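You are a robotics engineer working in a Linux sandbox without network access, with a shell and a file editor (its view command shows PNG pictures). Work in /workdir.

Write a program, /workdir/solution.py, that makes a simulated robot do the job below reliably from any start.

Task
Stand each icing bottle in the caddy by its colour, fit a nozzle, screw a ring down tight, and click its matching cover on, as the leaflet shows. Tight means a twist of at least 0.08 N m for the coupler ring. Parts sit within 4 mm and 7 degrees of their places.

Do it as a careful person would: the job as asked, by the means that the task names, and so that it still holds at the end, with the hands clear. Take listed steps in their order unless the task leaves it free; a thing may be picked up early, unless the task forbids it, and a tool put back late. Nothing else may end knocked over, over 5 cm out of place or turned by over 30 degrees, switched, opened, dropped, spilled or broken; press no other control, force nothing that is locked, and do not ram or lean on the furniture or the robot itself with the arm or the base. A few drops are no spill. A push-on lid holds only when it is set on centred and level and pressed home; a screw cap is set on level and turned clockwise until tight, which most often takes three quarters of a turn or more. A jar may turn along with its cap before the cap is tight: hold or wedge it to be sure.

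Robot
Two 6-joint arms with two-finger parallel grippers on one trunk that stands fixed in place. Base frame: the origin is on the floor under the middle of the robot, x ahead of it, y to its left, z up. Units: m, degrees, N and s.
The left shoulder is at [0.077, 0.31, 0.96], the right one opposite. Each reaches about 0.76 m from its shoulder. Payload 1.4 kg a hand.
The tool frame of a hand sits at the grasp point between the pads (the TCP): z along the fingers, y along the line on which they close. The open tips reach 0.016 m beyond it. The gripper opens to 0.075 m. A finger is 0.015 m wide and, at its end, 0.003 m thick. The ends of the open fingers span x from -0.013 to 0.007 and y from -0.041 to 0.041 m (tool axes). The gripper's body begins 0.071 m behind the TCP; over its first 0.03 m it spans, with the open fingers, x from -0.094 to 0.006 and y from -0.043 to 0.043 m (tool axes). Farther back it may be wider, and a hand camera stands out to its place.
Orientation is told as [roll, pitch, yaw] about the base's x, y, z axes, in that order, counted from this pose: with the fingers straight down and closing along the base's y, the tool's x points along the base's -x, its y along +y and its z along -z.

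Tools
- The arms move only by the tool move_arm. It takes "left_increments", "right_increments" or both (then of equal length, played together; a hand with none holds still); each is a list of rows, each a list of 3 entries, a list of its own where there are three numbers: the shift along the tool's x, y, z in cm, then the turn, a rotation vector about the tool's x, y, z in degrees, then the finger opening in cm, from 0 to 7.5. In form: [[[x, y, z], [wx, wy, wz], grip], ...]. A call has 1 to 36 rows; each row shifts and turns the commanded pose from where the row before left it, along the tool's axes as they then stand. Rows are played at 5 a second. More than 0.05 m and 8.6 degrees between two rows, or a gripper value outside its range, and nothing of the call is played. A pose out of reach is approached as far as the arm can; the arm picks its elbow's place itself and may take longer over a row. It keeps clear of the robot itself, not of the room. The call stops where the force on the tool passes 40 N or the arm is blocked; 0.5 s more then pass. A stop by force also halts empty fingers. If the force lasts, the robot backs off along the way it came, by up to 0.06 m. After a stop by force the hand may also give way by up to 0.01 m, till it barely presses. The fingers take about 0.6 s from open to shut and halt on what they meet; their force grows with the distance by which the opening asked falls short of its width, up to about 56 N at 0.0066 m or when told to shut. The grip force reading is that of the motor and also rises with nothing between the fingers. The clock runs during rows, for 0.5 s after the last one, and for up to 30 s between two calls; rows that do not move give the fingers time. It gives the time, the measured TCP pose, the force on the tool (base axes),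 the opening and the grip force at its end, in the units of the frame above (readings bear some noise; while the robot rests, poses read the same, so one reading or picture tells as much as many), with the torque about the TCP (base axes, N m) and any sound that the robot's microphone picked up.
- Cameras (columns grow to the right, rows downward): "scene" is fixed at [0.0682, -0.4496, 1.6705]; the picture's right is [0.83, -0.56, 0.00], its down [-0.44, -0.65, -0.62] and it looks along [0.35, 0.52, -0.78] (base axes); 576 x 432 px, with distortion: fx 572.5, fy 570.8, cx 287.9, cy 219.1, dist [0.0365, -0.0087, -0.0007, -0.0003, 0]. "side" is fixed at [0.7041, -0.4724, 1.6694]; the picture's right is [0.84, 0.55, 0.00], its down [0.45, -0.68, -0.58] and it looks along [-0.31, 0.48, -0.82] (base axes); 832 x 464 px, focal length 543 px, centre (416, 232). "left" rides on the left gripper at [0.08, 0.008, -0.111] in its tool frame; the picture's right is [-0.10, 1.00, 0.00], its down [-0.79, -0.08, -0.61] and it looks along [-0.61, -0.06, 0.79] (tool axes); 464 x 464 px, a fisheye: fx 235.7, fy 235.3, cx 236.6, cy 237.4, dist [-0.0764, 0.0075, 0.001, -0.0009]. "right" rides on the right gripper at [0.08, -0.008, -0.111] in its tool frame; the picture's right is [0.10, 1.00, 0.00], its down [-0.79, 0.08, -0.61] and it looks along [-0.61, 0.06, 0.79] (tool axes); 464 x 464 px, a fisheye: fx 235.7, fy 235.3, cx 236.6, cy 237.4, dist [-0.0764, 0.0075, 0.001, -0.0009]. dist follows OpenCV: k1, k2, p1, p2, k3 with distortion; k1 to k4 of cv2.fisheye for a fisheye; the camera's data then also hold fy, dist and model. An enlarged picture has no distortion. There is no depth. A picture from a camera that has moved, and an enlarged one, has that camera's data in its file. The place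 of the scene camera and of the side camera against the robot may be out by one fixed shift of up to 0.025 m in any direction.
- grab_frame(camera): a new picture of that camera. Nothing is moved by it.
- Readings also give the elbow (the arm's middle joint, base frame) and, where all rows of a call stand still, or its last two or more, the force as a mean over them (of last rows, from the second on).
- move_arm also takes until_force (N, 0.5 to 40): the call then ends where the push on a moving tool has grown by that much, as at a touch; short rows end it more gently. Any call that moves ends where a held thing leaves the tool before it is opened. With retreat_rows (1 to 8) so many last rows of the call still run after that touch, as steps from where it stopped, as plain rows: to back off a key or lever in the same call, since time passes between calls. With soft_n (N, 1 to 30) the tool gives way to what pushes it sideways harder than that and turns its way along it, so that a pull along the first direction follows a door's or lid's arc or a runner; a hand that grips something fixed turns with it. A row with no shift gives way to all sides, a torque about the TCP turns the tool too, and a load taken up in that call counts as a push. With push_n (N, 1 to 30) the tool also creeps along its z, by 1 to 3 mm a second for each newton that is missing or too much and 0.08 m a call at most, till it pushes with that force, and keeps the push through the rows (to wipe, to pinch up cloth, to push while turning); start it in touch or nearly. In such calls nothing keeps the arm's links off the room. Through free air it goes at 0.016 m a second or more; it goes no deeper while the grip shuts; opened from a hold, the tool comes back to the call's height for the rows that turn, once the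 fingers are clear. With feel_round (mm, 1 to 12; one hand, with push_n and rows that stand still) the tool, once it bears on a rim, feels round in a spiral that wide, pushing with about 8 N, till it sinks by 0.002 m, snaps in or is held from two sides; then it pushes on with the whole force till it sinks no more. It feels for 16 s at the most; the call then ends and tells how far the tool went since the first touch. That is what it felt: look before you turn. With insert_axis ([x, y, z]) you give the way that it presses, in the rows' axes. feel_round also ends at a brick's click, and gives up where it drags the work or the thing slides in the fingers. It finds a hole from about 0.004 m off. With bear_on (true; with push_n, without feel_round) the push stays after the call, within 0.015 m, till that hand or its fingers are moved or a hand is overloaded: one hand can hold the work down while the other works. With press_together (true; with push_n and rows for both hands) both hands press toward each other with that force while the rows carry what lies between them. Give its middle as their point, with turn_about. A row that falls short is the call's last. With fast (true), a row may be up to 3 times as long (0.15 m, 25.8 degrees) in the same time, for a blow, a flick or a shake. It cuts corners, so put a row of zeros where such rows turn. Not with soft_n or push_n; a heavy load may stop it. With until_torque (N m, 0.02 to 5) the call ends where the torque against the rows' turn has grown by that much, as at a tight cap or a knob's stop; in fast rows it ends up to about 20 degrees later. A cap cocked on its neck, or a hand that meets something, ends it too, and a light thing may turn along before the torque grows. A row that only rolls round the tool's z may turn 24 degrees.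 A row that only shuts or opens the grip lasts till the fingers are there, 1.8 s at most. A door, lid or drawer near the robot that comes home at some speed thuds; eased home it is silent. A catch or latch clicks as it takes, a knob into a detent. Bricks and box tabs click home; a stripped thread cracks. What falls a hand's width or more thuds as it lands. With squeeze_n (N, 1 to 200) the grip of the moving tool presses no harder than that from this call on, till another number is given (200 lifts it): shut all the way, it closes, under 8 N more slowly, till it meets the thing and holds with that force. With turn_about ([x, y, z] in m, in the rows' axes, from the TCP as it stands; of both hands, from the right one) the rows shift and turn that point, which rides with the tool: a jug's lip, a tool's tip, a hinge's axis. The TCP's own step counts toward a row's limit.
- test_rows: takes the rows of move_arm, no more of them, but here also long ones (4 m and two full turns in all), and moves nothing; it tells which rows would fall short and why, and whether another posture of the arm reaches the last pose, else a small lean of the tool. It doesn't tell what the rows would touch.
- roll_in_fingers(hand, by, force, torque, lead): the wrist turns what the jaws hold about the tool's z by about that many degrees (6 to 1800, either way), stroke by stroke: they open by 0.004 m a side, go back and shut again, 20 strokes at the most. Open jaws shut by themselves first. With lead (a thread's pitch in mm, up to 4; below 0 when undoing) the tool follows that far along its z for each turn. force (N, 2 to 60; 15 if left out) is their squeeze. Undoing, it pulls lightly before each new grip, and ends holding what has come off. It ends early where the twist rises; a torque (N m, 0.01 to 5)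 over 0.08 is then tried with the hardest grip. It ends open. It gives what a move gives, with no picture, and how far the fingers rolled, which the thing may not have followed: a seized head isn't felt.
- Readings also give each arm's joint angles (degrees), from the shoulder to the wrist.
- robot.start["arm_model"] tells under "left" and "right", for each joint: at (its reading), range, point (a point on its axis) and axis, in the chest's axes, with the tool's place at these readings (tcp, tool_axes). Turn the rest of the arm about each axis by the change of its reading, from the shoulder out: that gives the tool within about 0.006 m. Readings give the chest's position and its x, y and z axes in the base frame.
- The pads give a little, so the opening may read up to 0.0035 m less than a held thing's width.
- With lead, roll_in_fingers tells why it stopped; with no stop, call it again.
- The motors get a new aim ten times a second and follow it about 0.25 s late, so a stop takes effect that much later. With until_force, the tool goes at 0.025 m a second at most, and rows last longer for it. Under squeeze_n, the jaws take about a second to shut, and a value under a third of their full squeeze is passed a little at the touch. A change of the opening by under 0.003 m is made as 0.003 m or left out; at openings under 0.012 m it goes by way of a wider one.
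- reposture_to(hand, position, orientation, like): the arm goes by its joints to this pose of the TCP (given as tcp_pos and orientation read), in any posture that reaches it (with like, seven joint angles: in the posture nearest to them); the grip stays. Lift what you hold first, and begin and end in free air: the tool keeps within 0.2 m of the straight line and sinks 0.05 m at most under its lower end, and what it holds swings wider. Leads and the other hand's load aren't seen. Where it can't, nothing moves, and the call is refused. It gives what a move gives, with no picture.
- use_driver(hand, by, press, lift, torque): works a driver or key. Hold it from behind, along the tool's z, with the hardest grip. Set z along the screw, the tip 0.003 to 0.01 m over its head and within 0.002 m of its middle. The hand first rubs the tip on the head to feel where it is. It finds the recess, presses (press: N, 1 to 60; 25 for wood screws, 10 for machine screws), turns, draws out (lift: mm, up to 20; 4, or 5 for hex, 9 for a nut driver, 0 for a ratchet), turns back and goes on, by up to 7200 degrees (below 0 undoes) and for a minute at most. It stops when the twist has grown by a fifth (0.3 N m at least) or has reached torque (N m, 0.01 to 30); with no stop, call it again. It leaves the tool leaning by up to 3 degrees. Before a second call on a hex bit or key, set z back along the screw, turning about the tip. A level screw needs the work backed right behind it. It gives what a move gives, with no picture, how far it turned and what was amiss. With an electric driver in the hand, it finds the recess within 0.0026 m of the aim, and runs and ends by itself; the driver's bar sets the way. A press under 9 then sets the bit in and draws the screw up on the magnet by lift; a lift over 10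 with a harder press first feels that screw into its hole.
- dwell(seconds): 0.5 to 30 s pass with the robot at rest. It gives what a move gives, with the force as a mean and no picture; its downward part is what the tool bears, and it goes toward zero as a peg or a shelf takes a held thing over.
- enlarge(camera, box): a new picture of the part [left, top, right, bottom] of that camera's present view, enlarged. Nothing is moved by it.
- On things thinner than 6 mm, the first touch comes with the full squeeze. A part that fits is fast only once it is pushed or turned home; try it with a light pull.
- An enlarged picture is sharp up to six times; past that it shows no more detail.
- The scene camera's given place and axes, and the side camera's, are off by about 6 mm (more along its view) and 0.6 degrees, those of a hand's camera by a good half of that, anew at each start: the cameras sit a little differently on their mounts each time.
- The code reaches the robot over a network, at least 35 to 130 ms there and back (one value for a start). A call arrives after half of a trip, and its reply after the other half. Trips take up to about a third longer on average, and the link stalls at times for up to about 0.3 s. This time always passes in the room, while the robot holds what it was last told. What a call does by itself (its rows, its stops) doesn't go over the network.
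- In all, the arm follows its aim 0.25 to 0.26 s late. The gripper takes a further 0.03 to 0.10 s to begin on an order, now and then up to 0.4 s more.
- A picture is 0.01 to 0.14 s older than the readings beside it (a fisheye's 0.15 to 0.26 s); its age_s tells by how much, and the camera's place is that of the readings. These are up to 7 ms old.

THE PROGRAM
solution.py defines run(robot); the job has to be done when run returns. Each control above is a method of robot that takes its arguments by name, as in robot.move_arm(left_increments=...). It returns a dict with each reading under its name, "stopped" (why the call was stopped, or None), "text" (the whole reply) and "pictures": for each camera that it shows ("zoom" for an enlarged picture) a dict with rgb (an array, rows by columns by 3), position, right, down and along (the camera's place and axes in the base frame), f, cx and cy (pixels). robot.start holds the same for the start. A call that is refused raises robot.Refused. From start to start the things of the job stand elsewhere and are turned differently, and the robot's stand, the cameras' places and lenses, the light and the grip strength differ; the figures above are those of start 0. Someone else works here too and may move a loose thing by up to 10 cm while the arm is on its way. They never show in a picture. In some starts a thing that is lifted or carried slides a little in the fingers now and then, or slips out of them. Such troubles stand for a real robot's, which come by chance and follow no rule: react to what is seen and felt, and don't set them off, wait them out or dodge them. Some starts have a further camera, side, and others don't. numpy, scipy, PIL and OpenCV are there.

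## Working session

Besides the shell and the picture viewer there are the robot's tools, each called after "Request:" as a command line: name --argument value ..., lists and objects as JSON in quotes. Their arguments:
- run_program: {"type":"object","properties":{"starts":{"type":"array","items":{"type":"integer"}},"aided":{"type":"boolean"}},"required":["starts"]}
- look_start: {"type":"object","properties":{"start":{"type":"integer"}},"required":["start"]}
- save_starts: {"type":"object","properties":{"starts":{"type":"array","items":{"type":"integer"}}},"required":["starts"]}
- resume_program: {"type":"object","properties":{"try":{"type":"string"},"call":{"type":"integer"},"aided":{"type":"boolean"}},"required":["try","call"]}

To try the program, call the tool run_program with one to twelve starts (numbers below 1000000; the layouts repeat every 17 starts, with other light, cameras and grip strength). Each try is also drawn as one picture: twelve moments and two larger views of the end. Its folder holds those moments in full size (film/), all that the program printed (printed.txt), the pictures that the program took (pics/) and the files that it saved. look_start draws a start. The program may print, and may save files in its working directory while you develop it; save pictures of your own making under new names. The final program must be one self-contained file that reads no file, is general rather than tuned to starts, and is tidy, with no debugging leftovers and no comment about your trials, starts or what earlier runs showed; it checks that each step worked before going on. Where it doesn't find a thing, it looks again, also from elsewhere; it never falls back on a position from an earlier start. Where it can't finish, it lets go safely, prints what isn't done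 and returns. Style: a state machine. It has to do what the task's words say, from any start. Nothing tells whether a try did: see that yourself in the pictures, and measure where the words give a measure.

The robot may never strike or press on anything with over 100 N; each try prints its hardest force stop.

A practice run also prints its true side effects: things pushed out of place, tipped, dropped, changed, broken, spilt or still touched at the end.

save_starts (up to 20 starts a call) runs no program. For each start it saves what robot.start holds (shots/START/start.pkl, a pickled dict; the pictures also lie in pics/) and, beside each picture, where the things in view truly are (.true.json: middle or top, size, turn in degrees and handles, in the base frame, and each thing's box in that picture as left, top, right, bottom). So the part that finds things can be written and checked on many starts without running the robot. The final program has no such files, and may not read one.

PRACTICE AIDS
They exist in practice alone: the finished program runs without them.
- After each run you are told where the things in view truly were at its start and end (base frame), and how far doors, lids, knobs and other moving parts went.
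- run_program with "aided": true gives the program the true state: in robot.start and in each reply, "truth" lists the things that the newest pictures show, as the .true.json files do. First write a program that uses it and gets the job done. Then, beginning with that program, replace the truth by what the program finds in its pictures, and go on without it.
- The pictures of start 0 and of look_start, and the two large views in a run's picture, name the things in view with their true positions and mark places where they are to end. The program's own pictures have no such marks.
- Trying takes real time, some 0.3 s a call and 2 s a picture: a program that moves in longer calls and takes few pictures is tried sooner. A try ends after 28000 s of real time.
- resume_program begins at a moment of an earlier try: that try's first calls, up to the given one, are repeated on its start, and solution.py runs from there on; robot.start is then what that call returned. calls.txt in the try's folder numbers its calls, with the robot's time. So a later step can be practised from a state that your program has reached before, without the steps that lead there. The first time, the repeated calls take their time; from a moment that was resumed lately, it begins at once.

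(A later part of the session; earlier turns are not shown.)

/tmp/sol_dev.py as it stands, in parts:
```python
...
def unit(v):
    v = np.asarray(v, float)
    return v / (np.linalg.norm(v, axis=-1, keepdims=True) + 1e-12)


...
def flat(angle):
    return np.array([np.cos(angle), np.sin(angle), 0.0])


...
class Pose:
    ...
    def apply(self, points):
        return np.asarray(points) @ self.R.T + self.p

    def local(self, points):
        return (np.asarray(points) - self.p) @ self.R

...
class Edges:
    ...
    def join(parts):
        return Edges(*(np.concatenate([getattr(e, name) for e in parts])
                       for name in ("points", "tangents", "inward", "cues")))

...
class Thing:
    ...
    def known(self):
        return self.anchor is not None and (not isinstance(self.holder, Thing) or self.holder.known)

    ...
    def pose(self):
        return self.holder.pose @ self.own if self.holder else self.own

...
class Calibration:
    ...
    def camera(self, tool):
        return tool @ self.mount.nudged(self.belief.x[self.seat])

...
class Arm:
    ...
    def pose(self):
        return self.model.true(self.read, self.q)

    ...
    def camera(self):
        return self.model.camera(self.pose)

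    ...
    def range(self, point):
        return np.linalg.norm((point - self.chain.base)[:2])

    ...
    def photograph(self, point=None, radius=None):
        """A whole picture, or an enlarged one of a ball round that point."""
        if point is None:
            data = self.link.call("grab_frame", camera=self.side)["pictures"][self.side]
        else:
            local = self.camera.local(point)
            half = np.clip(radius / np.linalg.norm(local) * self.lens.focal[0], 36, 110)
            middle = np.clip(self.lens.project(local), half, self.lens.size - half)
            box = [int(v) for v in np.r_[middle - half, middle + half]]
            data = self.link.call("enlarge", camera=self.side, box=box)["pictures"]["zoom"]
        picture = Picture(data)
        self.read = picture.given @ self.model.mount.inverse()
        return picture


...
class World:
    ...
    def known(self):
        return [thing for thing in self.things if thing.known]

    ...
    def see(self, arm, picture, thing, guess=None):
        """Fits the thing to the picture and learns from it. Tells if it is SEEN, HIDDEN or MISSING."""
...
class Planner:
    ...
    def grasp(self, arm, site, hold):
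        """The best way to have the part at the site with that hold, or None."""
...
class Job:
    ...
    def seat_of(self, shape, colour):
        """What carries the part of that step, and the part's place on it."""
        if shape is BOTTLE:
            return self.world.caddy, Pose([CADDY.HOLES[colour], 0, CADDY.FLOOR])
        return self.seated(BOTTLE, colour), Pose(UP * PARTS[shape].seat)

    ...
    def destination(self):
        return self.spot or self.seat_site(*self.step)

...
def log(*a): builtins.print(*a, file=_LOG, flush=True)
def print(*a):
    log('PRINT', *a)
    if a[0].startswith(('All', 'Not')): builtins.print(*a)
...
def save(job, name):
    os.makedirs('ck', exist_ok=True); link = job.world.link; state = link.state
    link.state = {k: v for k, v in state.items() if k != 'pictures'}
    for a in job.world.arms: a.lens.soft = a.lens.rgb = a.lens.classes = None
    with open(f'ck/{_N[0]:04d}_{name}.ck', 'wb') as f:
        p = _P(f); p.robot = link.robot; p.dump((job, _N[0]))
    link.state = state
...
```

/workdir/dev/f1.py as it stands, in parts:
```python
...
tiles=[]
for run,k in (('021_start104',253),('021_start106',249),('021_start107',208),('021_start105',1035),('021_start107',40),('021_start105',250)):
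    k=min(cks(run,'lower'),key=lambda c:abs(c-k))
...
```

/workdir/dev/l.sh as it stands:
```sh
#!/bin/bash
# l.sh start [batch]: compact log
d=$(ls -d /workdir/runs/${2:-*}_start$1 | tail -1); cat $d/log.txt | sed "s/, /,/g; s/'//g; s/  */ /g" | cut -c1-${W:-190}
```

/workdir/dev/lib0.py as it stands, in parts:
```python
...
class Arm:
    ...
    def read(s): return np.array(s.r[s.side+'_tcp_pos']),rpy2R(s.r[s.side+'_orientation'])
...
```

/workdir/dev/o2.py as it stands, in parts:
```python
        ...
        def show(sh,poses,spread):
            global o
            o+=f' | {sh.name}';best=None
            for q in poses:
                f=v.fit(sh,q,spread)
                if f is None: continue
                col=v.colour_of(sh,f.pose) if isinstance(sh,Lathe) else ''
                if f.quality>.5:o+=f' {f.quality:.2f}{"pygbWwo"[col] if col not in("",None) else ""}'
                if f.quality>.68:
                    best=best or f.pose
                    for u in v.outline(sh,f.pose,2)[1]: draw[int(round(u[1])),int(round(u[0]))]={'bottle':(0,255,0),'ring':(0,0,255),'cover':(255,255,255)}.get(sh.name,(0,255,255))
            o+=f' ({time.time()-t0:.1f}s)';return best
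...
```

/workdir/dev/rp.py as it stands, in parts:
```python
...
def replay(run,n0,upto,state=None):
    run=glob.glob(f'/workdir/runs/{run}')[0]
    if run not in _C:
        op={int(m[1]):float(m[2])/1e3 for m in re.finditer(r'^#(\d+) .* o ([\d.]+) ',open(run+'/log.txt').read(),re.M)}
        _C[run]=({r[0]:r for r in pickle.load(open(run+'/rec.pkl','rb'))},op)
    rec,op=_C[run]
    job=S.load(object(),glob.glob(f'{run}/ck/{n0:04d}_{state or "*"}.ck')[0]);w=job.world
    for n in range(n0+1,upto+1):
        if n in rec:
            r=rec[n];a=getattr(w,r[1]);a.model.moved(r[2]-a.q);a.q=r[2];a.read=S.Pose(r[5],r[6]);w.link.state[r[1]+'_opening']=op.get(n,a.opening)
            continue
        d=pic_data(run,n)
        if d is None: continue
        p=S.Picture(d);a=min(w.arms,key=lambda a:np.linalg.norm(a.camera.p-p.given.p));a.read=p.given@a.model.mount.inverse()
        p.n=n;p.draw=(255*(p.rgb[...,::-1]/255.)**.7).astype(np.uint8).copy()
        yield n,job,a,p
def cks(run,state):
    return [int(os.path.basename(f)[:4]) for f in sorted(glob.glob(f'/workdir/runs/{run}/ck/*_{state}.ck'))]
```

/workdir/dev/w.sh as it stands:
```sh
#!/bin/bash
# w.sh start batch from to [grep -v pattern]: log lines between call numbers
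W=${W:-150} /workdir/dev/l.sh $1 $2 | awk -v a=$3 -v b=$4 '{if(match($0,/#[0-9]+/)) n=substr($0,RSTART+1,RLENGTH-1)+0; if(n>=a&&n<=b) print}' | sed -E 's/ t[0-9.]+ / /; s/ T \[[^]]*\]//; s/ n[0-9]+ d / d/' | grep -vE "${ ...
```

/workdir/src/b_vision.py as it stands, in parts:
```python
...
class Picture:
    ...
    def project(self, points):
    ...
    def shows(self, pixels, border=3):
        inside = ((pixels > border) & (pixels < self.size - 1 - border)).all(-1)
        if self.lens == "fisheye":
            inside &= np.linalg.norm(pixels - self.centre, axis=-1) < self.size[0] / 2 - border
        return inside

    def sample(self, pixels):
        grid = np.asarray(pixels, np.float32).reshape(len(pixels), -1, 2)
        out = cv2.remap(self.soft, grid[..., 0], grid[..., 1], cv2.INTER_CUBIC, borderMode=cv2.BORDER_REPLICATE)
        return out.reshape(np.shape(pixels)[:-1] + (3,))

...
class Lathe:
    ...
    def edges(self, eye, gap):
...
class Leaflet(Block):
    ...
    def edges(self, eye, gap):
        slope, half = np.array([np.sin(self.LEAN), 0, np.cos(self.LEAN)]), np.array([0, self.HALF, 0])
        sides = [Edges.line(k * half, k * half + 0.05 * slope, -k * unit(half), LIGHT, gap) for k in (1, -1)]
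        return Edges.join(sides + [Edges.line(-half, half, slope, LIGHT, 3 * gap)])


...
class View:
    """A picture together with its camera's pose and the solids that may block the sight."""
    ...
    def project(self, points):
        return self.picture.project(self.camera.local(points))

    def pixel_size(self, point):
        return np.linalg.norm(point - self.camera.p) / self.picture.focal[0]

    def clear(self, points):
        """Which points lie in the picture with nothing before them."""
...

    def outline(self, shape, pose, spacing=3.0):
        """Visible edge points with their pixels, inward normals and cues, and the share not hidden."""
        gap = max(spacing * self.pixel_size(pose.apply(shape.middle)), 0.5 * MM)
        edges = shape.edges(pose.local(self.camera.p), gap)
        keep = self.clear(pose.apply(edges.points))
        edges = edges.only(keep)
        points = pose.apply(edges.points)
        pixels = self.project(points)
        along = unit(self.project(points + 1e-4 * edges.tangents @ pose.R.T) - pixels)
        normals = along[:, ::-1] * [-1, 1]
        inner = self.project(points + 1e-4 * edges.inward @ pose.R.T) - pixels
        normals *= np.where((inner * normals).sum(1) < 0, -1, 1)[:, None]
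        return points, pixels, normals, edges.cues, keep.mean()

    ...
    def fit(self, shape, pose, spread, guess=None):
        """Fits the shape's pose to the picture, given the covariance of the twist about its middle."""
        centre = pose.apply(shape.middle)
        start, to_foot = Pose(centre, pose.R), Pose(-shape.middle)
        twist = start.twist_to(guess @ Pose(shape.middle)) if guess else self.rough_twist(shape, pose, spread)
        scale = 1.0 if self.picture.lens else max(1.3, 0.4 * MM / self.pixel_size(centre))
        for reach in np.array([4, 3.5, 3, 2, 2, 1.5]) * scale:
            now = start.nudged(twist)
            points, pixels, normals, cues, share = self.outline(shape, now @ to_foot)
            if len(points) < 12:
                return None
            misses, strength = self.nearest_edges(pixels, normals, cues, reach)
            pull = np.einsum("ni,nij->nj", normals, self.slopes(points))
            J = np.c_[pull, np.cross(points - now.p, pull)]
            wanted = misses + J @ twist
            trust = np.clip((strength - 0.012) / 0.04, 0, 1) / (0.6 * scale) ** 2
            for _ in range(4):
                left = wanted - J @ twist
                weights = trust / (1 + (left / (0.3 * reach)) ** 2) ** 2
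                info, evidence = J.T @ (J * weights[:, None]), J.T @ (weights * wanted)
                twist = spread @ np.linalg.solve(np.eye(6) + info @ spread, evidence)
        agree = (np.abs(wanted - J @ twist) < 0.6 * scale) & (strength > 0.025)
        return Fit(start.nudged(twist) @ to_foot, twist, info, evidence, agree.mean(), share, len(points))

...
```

View /workdir/view/m.png

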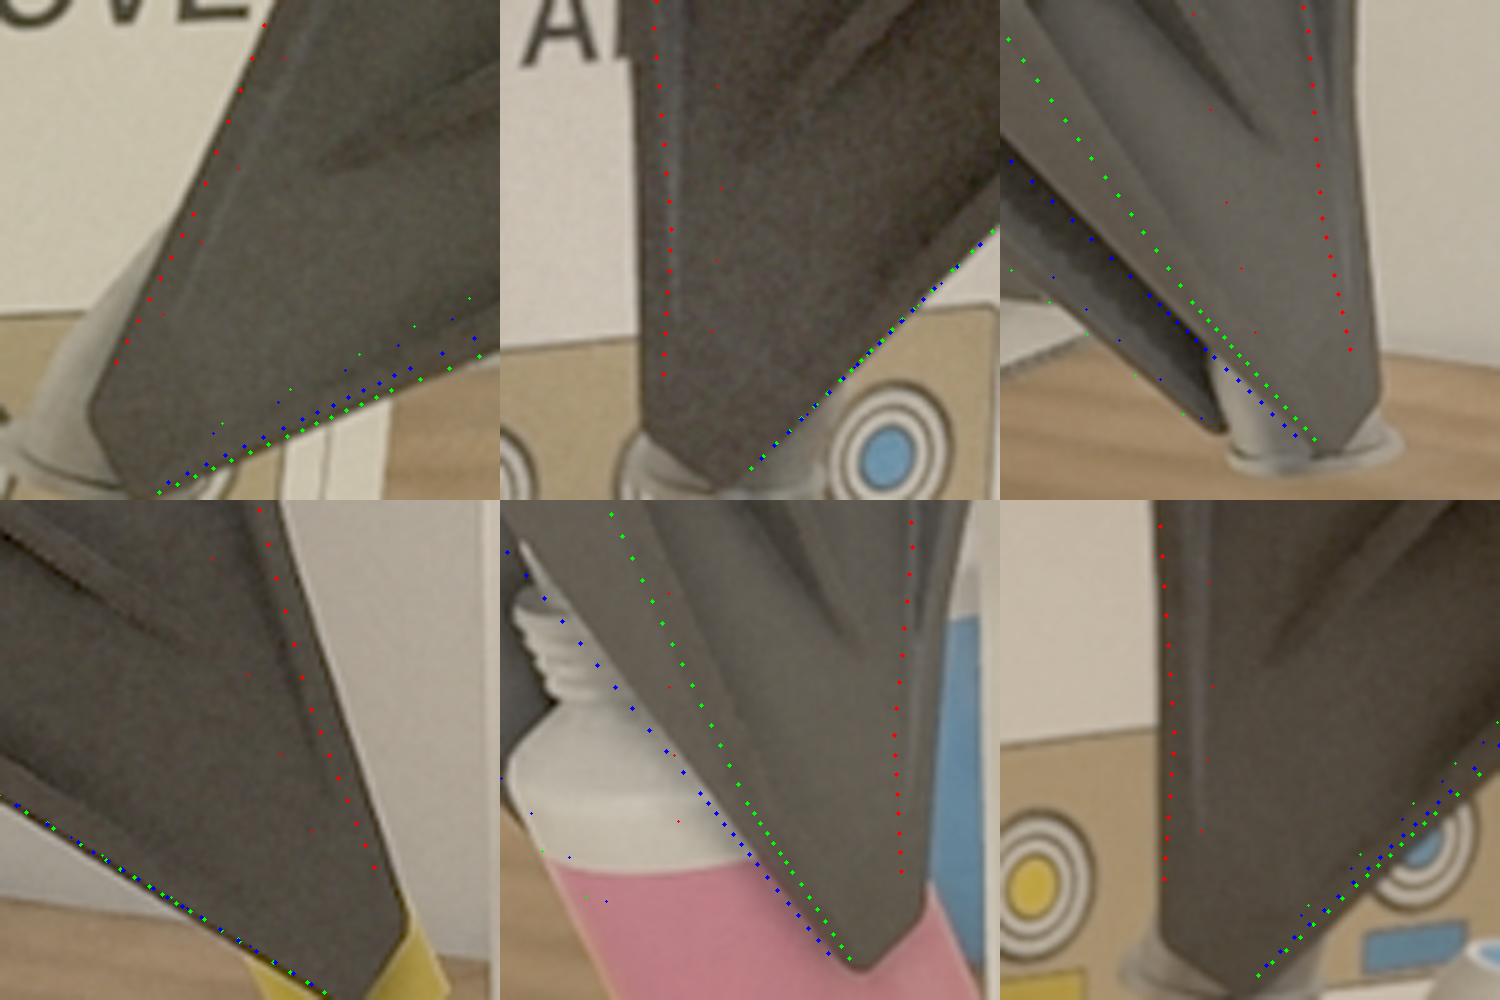

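```bash
cd /workdir && python3 - <<'E'
import sys;sys.path.insert(0,'dev');from r import *
sub('b_vision.py','''        return np.linalg.norm(point - self.camera.p) / self.picture.focal[0]
''','''        local = self.camera.local(point)
        slant = 1.0 if self.picture.lens else max(unit(local)[2], 0.5) ** 1.5
        return slant * np.linalg.norm(local) / self.picture.focal[0]
''','''    def outline(self, shape, pose, spacing=3.0):
        """Visible edge points with their pixels, inward normals and cues, and the share not hidden."""
''','''    def outline(self, shape, pose, spacing=3.0, depth=1.0):
        """Visible edge points with their pixels, inward normals and cues, and the share not hidden.

        What is hidden is judged as if the shape stood that many times as far from the camera.
        """
''','''        keep = self.clear(pose.apply(edges.points))
''','''        keep = self.clear(self.camera.p + depth * (pose.apply(edges.points) - self.camera.p))
''','''            points, pixels, normals, cues, share = self.outline(shape, now @ to_foot)
''','''            depth = np.linalg.norm(centre - self.camera.p) / np.linalg.norm(now.p - self.camera.p)
            points, pixels, normals, cues, share = self.outline(shape, now @ to_foot, depth=depth)
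''')
E
cat > dev/f2.py <<'E'
from rp import *
rows=[]
for run in ('021_start104','021_start105','021_start106','021_start107'):
  for k in cks(run,'lower'):
    for n,job,a,p in replay(run,k,k+3,'lower'):
        w=job.world
        for t in w.known():
            if t.shape in (S.CADDY,S.BOTTLE) and not t.in_hand and p.shows(p.project(a.camera.local(t.middle)),-60): w.see(a,p,t)
        if a is job.spotter:
            o=job.arm;v=S.View(p,a.camera);h=o.opening/2;eye=o.pose.local(a.camera.p);s=np.sign(eye[1]);e=S.unit(eye)*[1,s,1]
            def meas(a3,b3,out):
                P=np.linspace(a3,b3,10)*1e-3*[1,s,1]+[0,s*h,0];W=o.pose.apply(P);u=v.project(W)
                if not p.shows(u,12).all(): return np.nan
                t=S.unit(u[-1]-u[0]);nn=t[::-1]*[-1,1];d=(v.project(o.pose.apply(P+1e-3*np.array(out)))-u)@nn;nn=nn*np.sign(d[0]);d=np.abs(d)
                st=np.arange(-9,9.1,.25);c=p.sample(u[:,None]+st[:,None]*nn).sum(-1);g=c[:,4:]-c[:,:-4];x=st[2:-2][g.argmax(1)]/d
                return np.median(x) if np.subtract(*np.percentile(x,[75,25]))<.5 else np.nan
            th=lambda z:0 if e[0]>0 else np.interp(z,[-30,-10,0,16],[15.7,7.5,5.7,3])
            nb=[-.76,0,.65]
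            rows.append([*e,meas([6,th(10),10],[6,th(0),0],[1,0,0]),meas([6,th(-5),-5],[6,th(-20),-20],[1,0,0]),meas([-4,3,16],[3,3,16],[0,0,1]),meas([-9,3,11],[-18.5,3,0],nb),meas([-20,3,-1.5],[-32,3,-12.7],nb),h*2e3])
R=np.array(rows);np.save('/tmp/f2.npy',R);np.set_printoptions(precision=2,suppress=True);print(R[np.argsort(R[:,0])][::2]);print(np.nanmean(R,0),np.nanstd(R,0))
E
cd dev && time python3 f2.py
```

```text
[[-0.37  0.91 -0.17  0.27 -0.19  1.38  1.92  1.2  37.  ]
 [-0.27  0.94 -0.2  -0.12 -0.34  0.19   nan   nan 16.1 ]
 [-0.2   0.96 -0.21  0.65  0.37   nan  0.27  0.16 27.9 ]
 [-0.18  0.94 -0.28  0.6   0.26 -0.34   nan   nan 16.8 ]
 [-0.17  0.94 -0.29  1.27  1.02 -1.53   nan   nan 16.5 ]
 [-0.14  0.94 -0.29   nan  0.26 -0.69  0.55   nan 16.8 ]
 [-0.12  0.96 -0.26  0.34  0.4   0.92  1.69   nan 16.3 ]
 [-0.09  0.96 -0.26 -1.74 -1.75  1.11  3.42   nan 28.3 ]
 [-0.06  0.95 -0.31  1.64  1.27   nan  0.58  0.68 16.7 ]
 [-0.06  0.95 -0.3   1.56  1.38   nan  1.41  1.11 16.3 ]
 [-0.05  0.96 -0.28  0.69  0.42   nan  0.67   nan 28.2 ]
 [-0.01  0.94 -0.35   nan -0.45   nan   nan  2.73 16.3 ]
 [ 0.01  0.94 -0.34   nan  0.    1.08  2.27  2.51 16.3 ]
 [ 0.02  0.95 -0.32 -0.13  0.13   nan  2.28  2.38 28.3 ]
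 [ 0.05  0.94 -0.35  0.95  2.24  0.42  1.08  1.22 28.5 ]
 [ 0.06  0.93 -0.37   nan  1.35   nan   nan  2.61 17.  ]
 [ 0.08  0.93 -0.37   nan  1.74  1.26   nan  2.73 16.4 ]
 [ 0.09  0.94 -0.32  0.53  2.32   nan   nan  0.94 16.1 ]
 [ 0.1   0.8  -0.59  0.37  0.35  0.54   nan  3.51 37.  ]
 [ 0.11  0.93 -0.35   nan  2.8    nan  1.04  1.32 16.7 ]
 [ 0.12  0.94 -0.31  0.38  4.09   nan  0.81  0.9  28.5 ]
 [ 0.15  0.92 -0.35   nan  3.84 -1.14   nan  1.08 16.2 ]
 [ 0.16  0.88 -0.44 -0.58 -0.68  1.23   nan  3.55 37.  ]
 [ 0.17  0.92 -0.36   nan  3.68   nan   nan  2.68 17.  ]
 [ 0.18  0.88 -0.44  0.11  0.11 -0.35   nan  2.01 36.9 ]
 [ 0.22  0.88 -0.42 -0.56 -0.61 -0.76   nan  2.1  37.  ]
 [ 0.23  0.84 -0.49   nan  5.13  1.57   nan  4.31 16.8 ]
 [ 0.28  0.82 -0.51   nan   nan  1.19   nan  4.59 28.5 ]
 [ 0.29  0.88 -0.37  0.39   nan -1.07   nan  1.49 28.3 ]
 [ 0.31  0.84 -0.45 -0.26 -0.69  0.51   nan  3.49 37.  ]
 [ 0.33  0.82 -0.47  0.34  5.67 -0.59   nan  2.73 15.8 ]
 [ 0.35  0.82 -0.46 -0.22 -0.7   0.83   nan  3.97 37.  ]
 [ 0.38  0.83 -0.4    nan  3.61   nan   nan  4.4  16.6 ]
 [ 0.4   0.8  -0.46 -0.4  -1.08  0.     nan  3.87 37.  ]]
[ 0.08  0.91 -0.36  0.31  1.23  0.42  1.55  2.41 24.04] [0.19 0.05 0.08 0.75 1.86 0.9  0.87 1.18 8.58]
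real	0m47.669s
user	1m19.031s
sys	0m2.776s
```

```bash
cd /workdir && cat > dev/f3.py <<'E'
from rp import *
import sys
shape=sys.argv[1];tiles=[]
for run in sys.argv[2:]:
  L=open(glob.glob(f'/workdir/runs/{run}')[0]+'/log.txt').read()
  for k in cks(run,'lower'):
    out=[];m=0
    for n,job,a,p in replay(run,k,k+10,'lower'):
        w=job.world;t=job.part
        if t.shape.name!=shape or job.spot: break
        rad=S.flat(job.grasp.yaw);car=job.seat_of(*job.step)[0];rel=lambda:(t.pose.p-job.destination().foot.p)@rad*1e3
        for x in sorted(w.known(),key=lambda x:(x.holder is not a,-x.shape.span)):
            if p.shows(p.project(a.camera.local(x.middle)),-60):
                r0=rel();o=w.see(a,p,x);F=[f for v,f in S._FITS if f]
                if x is t: out.append(f"{'S' if a is job.spotter else 'o'} {o[0]} "+('/'.join(f'{f.quality:.2f}' for f in F)+f' n{F[0].count} {rel()-r0:+.1f}' if F else ''))
        if a is job.spotter:
            m+=1
            if m==2:
                c=S.View(p,a.camera).project(t.middle);x0,y0=np.clip(c-50,0,360).astype(int);tiles.append(cv2.resize(p.draw[y0:y0+100,x0:x0+100],None,fx=2.5,fy=2.5,interpolation=cv2.INTER_NEAREST)[::-1,::-1]);break
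    if out: print(run[-3:],k,f't{np.degrees(job.grasp.tilt):.0f}',' | '.join(out))
while len(tiles)%6: tiles.append(tiles[0]*0)
cv2.imwrite('/workdir/view/m.png',np.vstack([np.hstack(tiles[i:i+6]) for i in range(0,len(tiles),6)]))
E
cd dev && time python3 f3.py nozzle 021_start104 021_start105 021_start106 021_start107
```

```text
104 210 t36 o s 0.59/0.66 n106 +0.0 | S h 0.27 n30 +0.0 | o s 0.60/0.60 n121 -0.0 | S s 0.47/0.52 n49 +0.4
104 253 t43 o s 0.64/0.64 n97 -0.0 | S s 0.47 n38 -0.3 | o s 0.62/0.63 n108 -0.0 | S s 0.44 n45 +0.7
104 271 t52 o s 0.49/0.56 n94 -0.8 | S s 0.47 n32 -0.3 | o s 0.55/0.56 n101 -0.1 | S s 0.47/0.46 n45 -0.4
104 291 t54 o s 0.54/0.60 n107 -0.1 | S s 0.56 n36 +1.6 | o s 0.42/0.63 n110 -0.4 | S h 
104 309 t52 o s 0.59/0.56 n98 -0.8 | S s 0.50 n32 +1.0 | o s 0.57/0.63 n102 -0.1 | S h 0.28 n29 +0.0
104 329 t54 o s 0.43/0.63 n93 +0.8 | S h  | o s 0.60/0.50 n111 +0.5 | S h 
104 843 t29 o s 0.70/0.70 n110 -0.0 | S s 0.58/0.59 n45 +0.4 | o s 0.72/0.70 n127 +0.0 | S s 0.53/0.62 n53 +0.1
104 886 t30 o s 0.72/0.70 n111 -0.0 | S s 0.59/0.58 n49 +0.4 | o s 0.71/0.70 n128 +0.0 | S s 0.64/0.45 n50 -0.1
105 198 t37 o s 0.57/0.66 n115 +0.0 | S s 0.43/0.50 n74 -0.1 | o s 0.56/0.67 n137 +0.1 | S s 0.40/0.51 n75 +0.3
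105 250 t23 o s 0.78/0.78 n115 +0.1 | S s 0.42/0.60 n62 -1.0 | o s 0.42/0.73 n130 +0.8 | S s 0.41/0.54 n54 -0.3
105 295 t15 o s 0.77/0.74 n115 +0.1 | S s 0.60/0.54 n57 +0.6 | o s 0.75/0.73 n118 +0.0 | S s 0.51/0.56 n49 +0.1
105 337 t23 o s 0.73/0.72 n112 -0.0 | S s 0.47/0.58 n62 +1.1 | o s 0.78/0.76 n129 +0.0 | S s 0.57/0.71 n58 +0.1
106 207 t30 o s 0.10/0.70 n136 -0.3 | S s 0.53/0.56 n64 +0.2 | o s 0.58/0.69 n168 +0.1 | S s 0.46/0.53 n61 +0.5
106 249 t23 o s 0.73/0.75 n113 +0.0 | S s 0.47/0.57 n58 -0.1 | o s 0.77/0.74 n124 +0.0 | S s 0.44 n34 -0.1
106 266 t23 o s 0.68/0.68 n129 +0.1 | S s 0.57/0.62 n54 +0.6 | o s 0.70/0.72 n142 +0.0 | S s 0.37/0.49 n63 -0.1
106 307 t15 o s 0.20/0.71 n114 -0.2 | S s 0.50/0.60 n60 +0.6 | o s 0.74/0.75 n138 +0.0 | S s 0.52/0.30 n60 +0.0
106 348 t38 o s 0.61/0.56 n119 +0.0 | S s 0.49 n63 -0.3 | o s 0.62/0.70 n137 -0.0 | S s 0.54 n57 +0.3
107 208 t24 o s 0.71/0.75 n113 -0.2 | S s 0.61/0.64 n46 +0.2 | o s 0.70/0.76 n129 -0.1 | S s 0.66/0.63 n44 +0.0
107 260 t23 o s 0.78/0.75 n114 -0.1 | S s 0.56/0.58 n54 -0.3 | o s 0.83/0.81 n126 -0.0 | S s 0.54/0.52 n52 -0.0
107 301 t14 o s 0.84/0.85 n120 +0.3 | S s 0.62/0.65 n52 +0.2 | o s 0.73/0.69 n132 +0.0 | S s 0.59/0.56 n54 -0.0
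107 342 t14 o s 0.89 n120 +0.1 | S s 0.48/0.58 n56 +0.7 | o s 0.76/0.77 n121 +0.3 | S s 0.58/0.64 n43 -0.1
real	0m52.913s
user	1m30.157s
sys	0m2.657s
```

View /workdir/view/m.png

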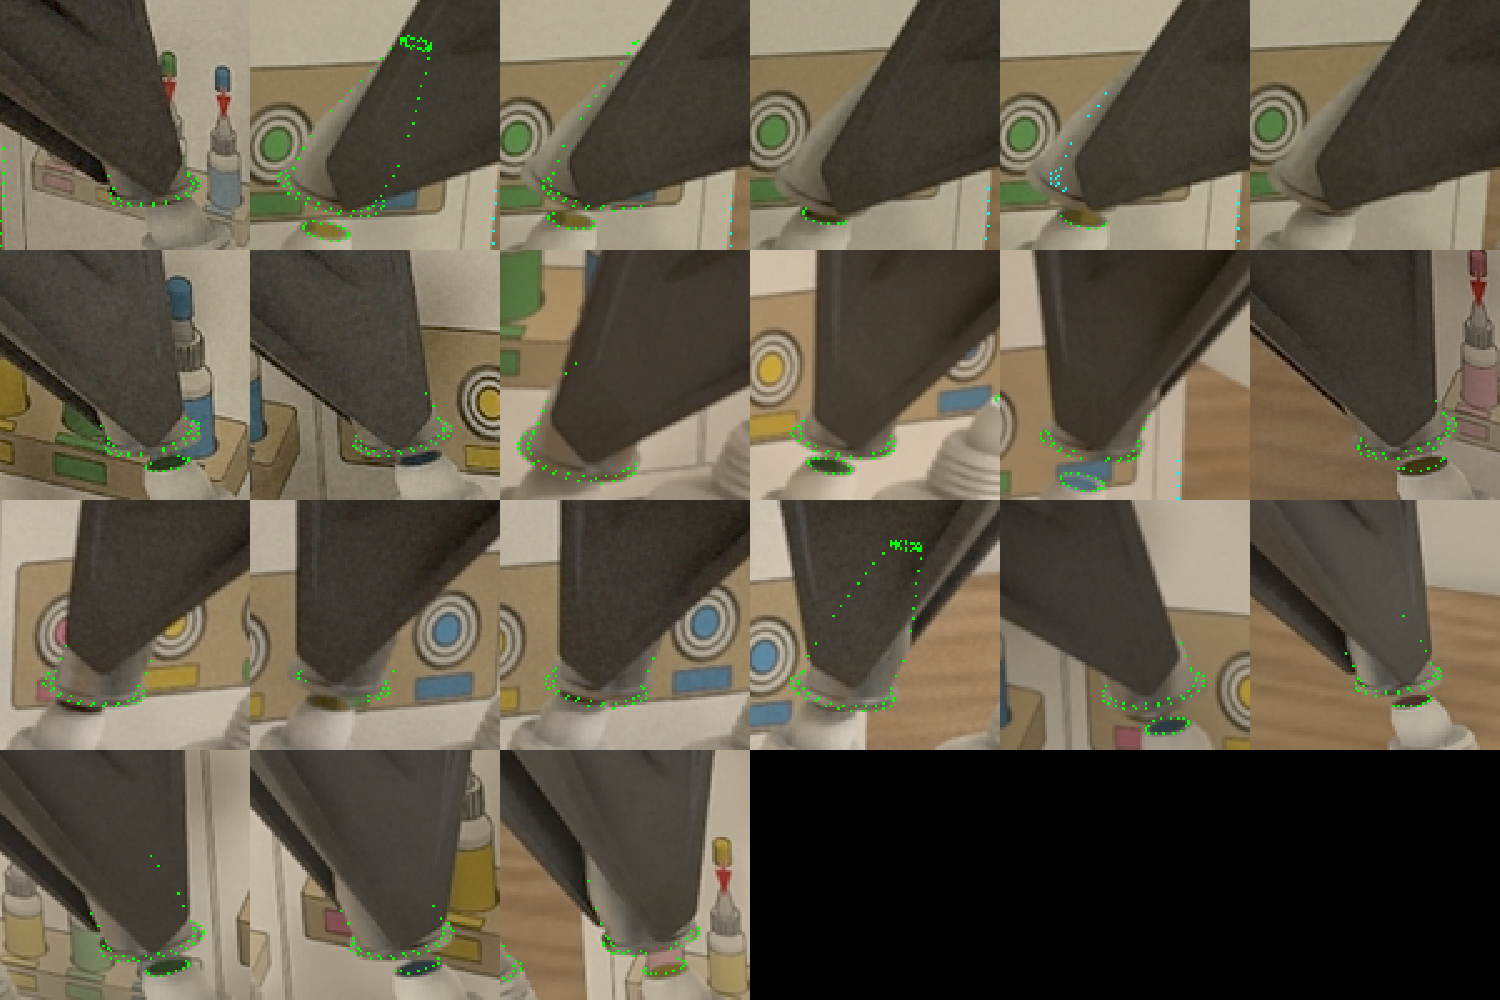

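```bash
cd /workdir && for r in 104 105 106 107; do echo == $r; grep -E "see.#[0-9]+ .*\* q0\.[0-4][0-9]/0\.[6-9]" runs/021_start$r/log.txt | sed 's/, /,/g' | cut -c4-140; done; dev/w.sh 106 021 198 212 'caddy q|leaflet|ring q|cover q|bottle| nozzle q' | cut -c1-150; dev/w.sh 105 021 214 232 'caddy q|leaflet|ring q|cover q|bottle' | cut -c1-150
```

```text
== 104
seer#298 nozzle* q0.36/0.62 sh0.73 n120 d [-1.3,-1.3,0.6] 2.0 own [6.0,-0.0,17.1] lean 2.4 ERR[-2,-10,2] 
seer#331 nozzle* q0.43/0.60 sh0.63 n92 d [-0.2,-0.2,0.6] 4.0 own [6.2,-0.1,16.5] lean 3.8 ERR[-4,-8,0] 
seer#851 nozzle* q0.25/0.71 sh0.98 n87 d [-20.2,-19.8,9.3] 0.0 own [2.6,-0.0,21.4] lean 2.6 ERR[-3,-8,0] 
seel#1467 blue cover* q0.37/0.65 sh0.86 n43 d [-22.5,25.8,15.4] 0.2 own [6.6,0.0,22.9] lean 0.4  
seel#1516 pink cover* q0.49/0.88 sh0.84 n41 d [-14.0,13.8,8.3] 0.5 own [3.1,0.1,23.6] lean 3.3 ERR[-5,-9,-1] 
seel#1551 pink cover* q0.42/0.62 sh0.44 n24 d [3.4,-0.8,-2.9] 0.1 own [1.9,-0.1,23.3] lean 3.5 ERR[-3,-5,-1] 
== 105
seel#253 nozzle* q0.21/0.72 sh1.00 n96 d [-35.7,39.7,18.2] 0.2 own [4.6,0.1,21.3] lean 1.9 ERR[1,0,0] 
seer#257 nozzle* q0.44/0.74 sh0.69 n131 d [-0.4,0.0,1.5] 1.4 own [2.7,0.2,18.7] lean 3.0 ERR[0,0,3] 
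seer#340 nozzle* q0.22/0.62 sh1.00 n93 d [-21.2,-26.3,10.8] 0.1 own [2.6,0.1,23.4] lean 1.0 ERR[2,0,-1] 
seel#537 ring* q0.34/0.74 sh0.78 n86 d [-19.6,23.3,9.8] 1.0 own [6.1,0.1,20.4] lean 0.9 ERR[1,0,0] 
== 106
seer#169 blue bottle* q0.43/0.94 sh0.81 n112 d [-15.4,-14.7,9.2] 0.2 own [34.9,0.5,50.2] lean 0.8 ERR[1,-5,0] 
seer#209 nozzle* q0.14/0.70 sh0.77 n139 d [-2.7,-2.6,1.8] 0.3 own [7.9,0.2,24.1] lean 0.2 ERR[4,-4,2] 
seel#274 nozzle* q0.18/0.60 sh1.00 n97 d [-39.1,40.1,20.1] 0.6 own [5.2,0.2,20.6] lean 3.2 ERR[3,-4,0] 
seer#309 nozzle* q0.24/0.70 sh0.63 n114 d [-0.1,-0.2,0.0] 1.1 own [2.4,0.1,22.1] lean 0.4 ERR[2,-4,2] 
seel#390 ring* q0.24/0.82 sh0.38 n38 d [6.2,-5.9,-2.5] 0.4 own [1.3,-0.0,19.5] lean 0.7 ERR[5,-1,1] 
seer#394 ring* q0.19/0.88 sh0.75 n182 d [-0.9,-0.9,-0.2] 1.3 own [3.5,0.3,22.2] lean 2.1 ERR[5,-2,-3] 
seer#1068 yellow cover* q0.36/0.76 sh1.00 n45 d [-20.5,-21.4,9.5] 0.2 own [6.9,-0.2,19.8] lean 1.8 ERR[2,-3,0] 
== 107
seer#350 nozzle* q0.48/0.61 sh0.51 n44 d [-12.7,-13.4,5.9] 0.3 own [1.9,0.1,20.8] lean 1.2 ERR[1,-5,-1] 
seer#544 ring* q0.34/0.89 sh0.83 n86 d [-25.4,-27.1,11.6] 0.5 own [5.1,0.2,19.7] lean 1.5 ERR[1,-4,0] 
#198 r n1 [470.7,-214.0,757.1] F [-3.9,-0.3,2.6] o 32.2 0.0 lag [-1.0,0.3,0.3]
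#199 r n1 [473.1,-213.8,754.7] F [-4.5,-0.1,1.8] o 32.2 0.0 lag [0.1,0.2,0.0]
#200 r n2 {squeeze_n: 8} [474.4,-213.9,755.2] F [-1.3,-0.2,3.0] o 16.3 11.9 lag [1.3,-0.0,0.5]
#201 r n4 [476.2,-214.1,776.2] F [0.4,0.7,-3.5] o 16.3 12.4 lag [1.7,-0.1,-1.1]
 seer#202 nozzle* q0.85/0.81 sh0.73 d[1.4,0.5,-0.4] 2.2 own [5.3,0.1,20.5] lean 2.0 ERR[0,-4,1] 
 seel#203 nozzle* q0.56/0.53 sh0.47 d[-11.1,14.9,8.9] 0.1 own [5.4,0.1,20.4] lean 1.9 ERR[0,-4,1] 
== carry real288 (nozzle,pink) nozzle 
#204 l n10 [248.5,461.4,957.9] F [-3.2,-3.3,-2.0] o 14.4 0.0 lag [-1.3,1.5,-1.9]
#205 r n19 [511.5,86.5,914.0] F [-9.9,-9.2,-2.3] o 16.3 12.2 lag [1.0,-0.5,1.9]
 seer#206 nozzle* q0.19/0.43 sh0.69 d[12.9,12.5,-6.6] 0.4 own [5.5,0.1,20.3] lean 5.0 MISSING
#207 l n2 [249.2,447.4,939.8] F [2.8,2.1,1.6] o 14.4 0.1 lag [-0.8,0.8,-0.2]
== lower real300 (nozzle,pink) nozzle (right,tilt,29.7,yaw,40.7,1.85) 
#208 r n5 [511.3,86.0,863.6] F [8.1,8.4,1.0] o 16.3 12.4 lag [0.9,-1.5,-2.8]
 seer#209 nozzle* q0.14/0.70 sh0.77 d[-2.7,-2.6,1.8] 0.3 own [7.9,0.2,24.1] lean 0.2 ERR[4,-4,2] 
 seel#210 nozzle* q0.28/0.42 sh1.00 d[-23.5,24.9,11.8] 0.3 own [7.9,0.2,24.2] lean 0.1 MISSING
#211 r n1 [513.7,89.4,871.3] F [-10.2,-8.0,-1.5] o 16.3 12.5 lag [2.8,1.7,3.2]
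#212 r n1 [511.1,86.8,865.0] F [7.1,5.6,1.1] o 16.3 11.5 lag [0.4,-0.9,-0.1]
 seer#214 nozzle q0.73/0.71 sh1.00 d[-1.5,-1.5,0.8] 4.8 own [-0.3,-0.1,84.3] lean 3.8 ERR[1,0,0] 
 seel#215 nozzle q0.55/0.62 sh1.00 d[-8.8,10.0,4.7] 2.9 own [-0.7,0.2,83.6] lean 2.3 ERR[2,1,0] 
== choose real306 (nozzle,pink) nozzle 
== fetch real307 (nozzle,yellow) nozzle (right,tilt,31.0,yaw,16.3,2.2) 
#216 l n1 [251.1,460.1,958.8] F [-4.5,-1.9,-2.9] o 13.9 0.1 lag [1.1,0.2,-1.1]
#217 r n16 [451.4,-183.9,914.0] F [6.3,2.4,0.3] o 31.6 0.1 lag [-1.0,1.2,1.7]
 seer#218 nozzle q0.88/0.88 sh0.66 d[-1.1,-3.3,5.8] 0.7 own [372.0,-165.7,744.6] lean 0.1 ERR[0,0,1] 
 seer#218 nozzle q0.87/0.87 sh1.00 d[-0.5,-1.0,1.5] 0.7 own [422.6,-172.3,744.6] lean 0.3 ERR[0,0,1] 
 seer#218 nozzle q0.80/0.84 sh1.00 d[0.6,-0.1,-0.7] 0.4 own [473.3,-179.1,744.2] lean 0.4 ERR[0,0,0] 
#219 l n11 [247.4,197.5,940.2] F [3.0,-1.7,0.4] o 13.9 0.1 lag [-2.4,-2.7,0.5]
#220 r n8 [452.5,-186.0,790.6] F [0.3,0.4,2.5] o 31.6 0.1 lag [0.1,-0.8,1.1]
 seer#221 nozzle q0.97 sh0.49 d[-2.8,-2.6,2.0] 1.4 own [422.6,-172.3,744.6] lean 0.4 ERR[0,0,1] 
 seer#221 nozzle q0.06/0.07 sh1.00 d[-5.6,-2.1,3.7] 0.3 own [473.2,-179.1,744.2] lean 0.4 MISSING
 seel#222 nozzle q0.82/0.82 sh1.00 d[1.6,0.6,0.7] 1.1 own [371.9,-165.6,744.8] lean 0.2 ERR[0,0,1] 
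 seel#222 nozzle q0.70/0.72 sh1.00 d[1.7,-2.5,-1.9] 0.7 own [422.7,-172.3,744.6] lean 0.4 ERR[0,0,1] 
 seel#222 nozzle q0.09/0.30 sh1.00 d[14.8,-18.2,-13.1] 0.2 own [473.3,-179.2,744.2] lean 0.4 MISSING
PRINT fetch: the nozzle is not where it was
== recover real319 (nozzle,yellow) nozzle 
#223 r n1 [452.6,-185.2,790.7] F [-0.8,1.0,2.8] o 31.6 0.0 lag [-0.2,-0.3,-0.2]
== choose real320 (nozzle,yellow) nozzle 
== search real320 None 
#224 l n10 [249.1,459.7,958.5] F [-2.9,-2.5,-2.5] o 13.9 0.1 lag [-0.9,-0.4,-1.5]
#225 r n9 [388.0,-203.4,919.1] F [-3.6,-0.2,-2.3] o 75.0 0.1 lag [1.2,1.5,-2.8]
 seer#227 nozzle q0.79/0.84 sh1.00 d[2.2,2.0,-1.6] 0.6 own [371.7,-165.4,744.9] lean 0.2 ERR[0,1,1] 
 seer#227 nozzle q0.73/0.77 sh1.00 d[2.1,1.2,-2.9] 0.5 own [422.4,-172.2,744.7] lean 0.5 ERR[-1,0,1] 
 seer#227 nozzle q0.69 sh1.00 d[0.2,0.1,-0.1] 0.4 own [519.4,-191.9,744.0] lean 0.0 ERR[0,-1,0] 
== choose real327 None 
== fetch real328 (nozzle,green) nozzle (right,tilt,24.0,yaw,-1.7,2.15) 
#228 r n5 [503.3,-189.2,912.1] F [-8.4,-2.4,-1.0] o 51.8 0.1 lag [0.4,1.4,0.3]
 seer#229 nozzle q0.79/0.82 sh1.00 d[-0.5,-2.0,0.5] 0.9 own [518.8,-192.1,744.4] lean 0.1 ERR[0,-1,0] 
#230 l n11 [250.1,199.2,942.0] F [1.1,0.0,0.7] o 13.9 0.0 lag [0.2,-0.7,2.0]
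#231 r n8 [499.0,-194.3,793.2] F [0.0,0.1,2.7] o 33.8 0.1 lag [-2.6,-2.7,1.3]
 seer#232 nozzle q0.92 sh1.00 d[-0.5,-0.5,0.0] 2.0 own [518.3,-192.2,744.7] lean 0.3 ERR[-1,-1,1] 
```

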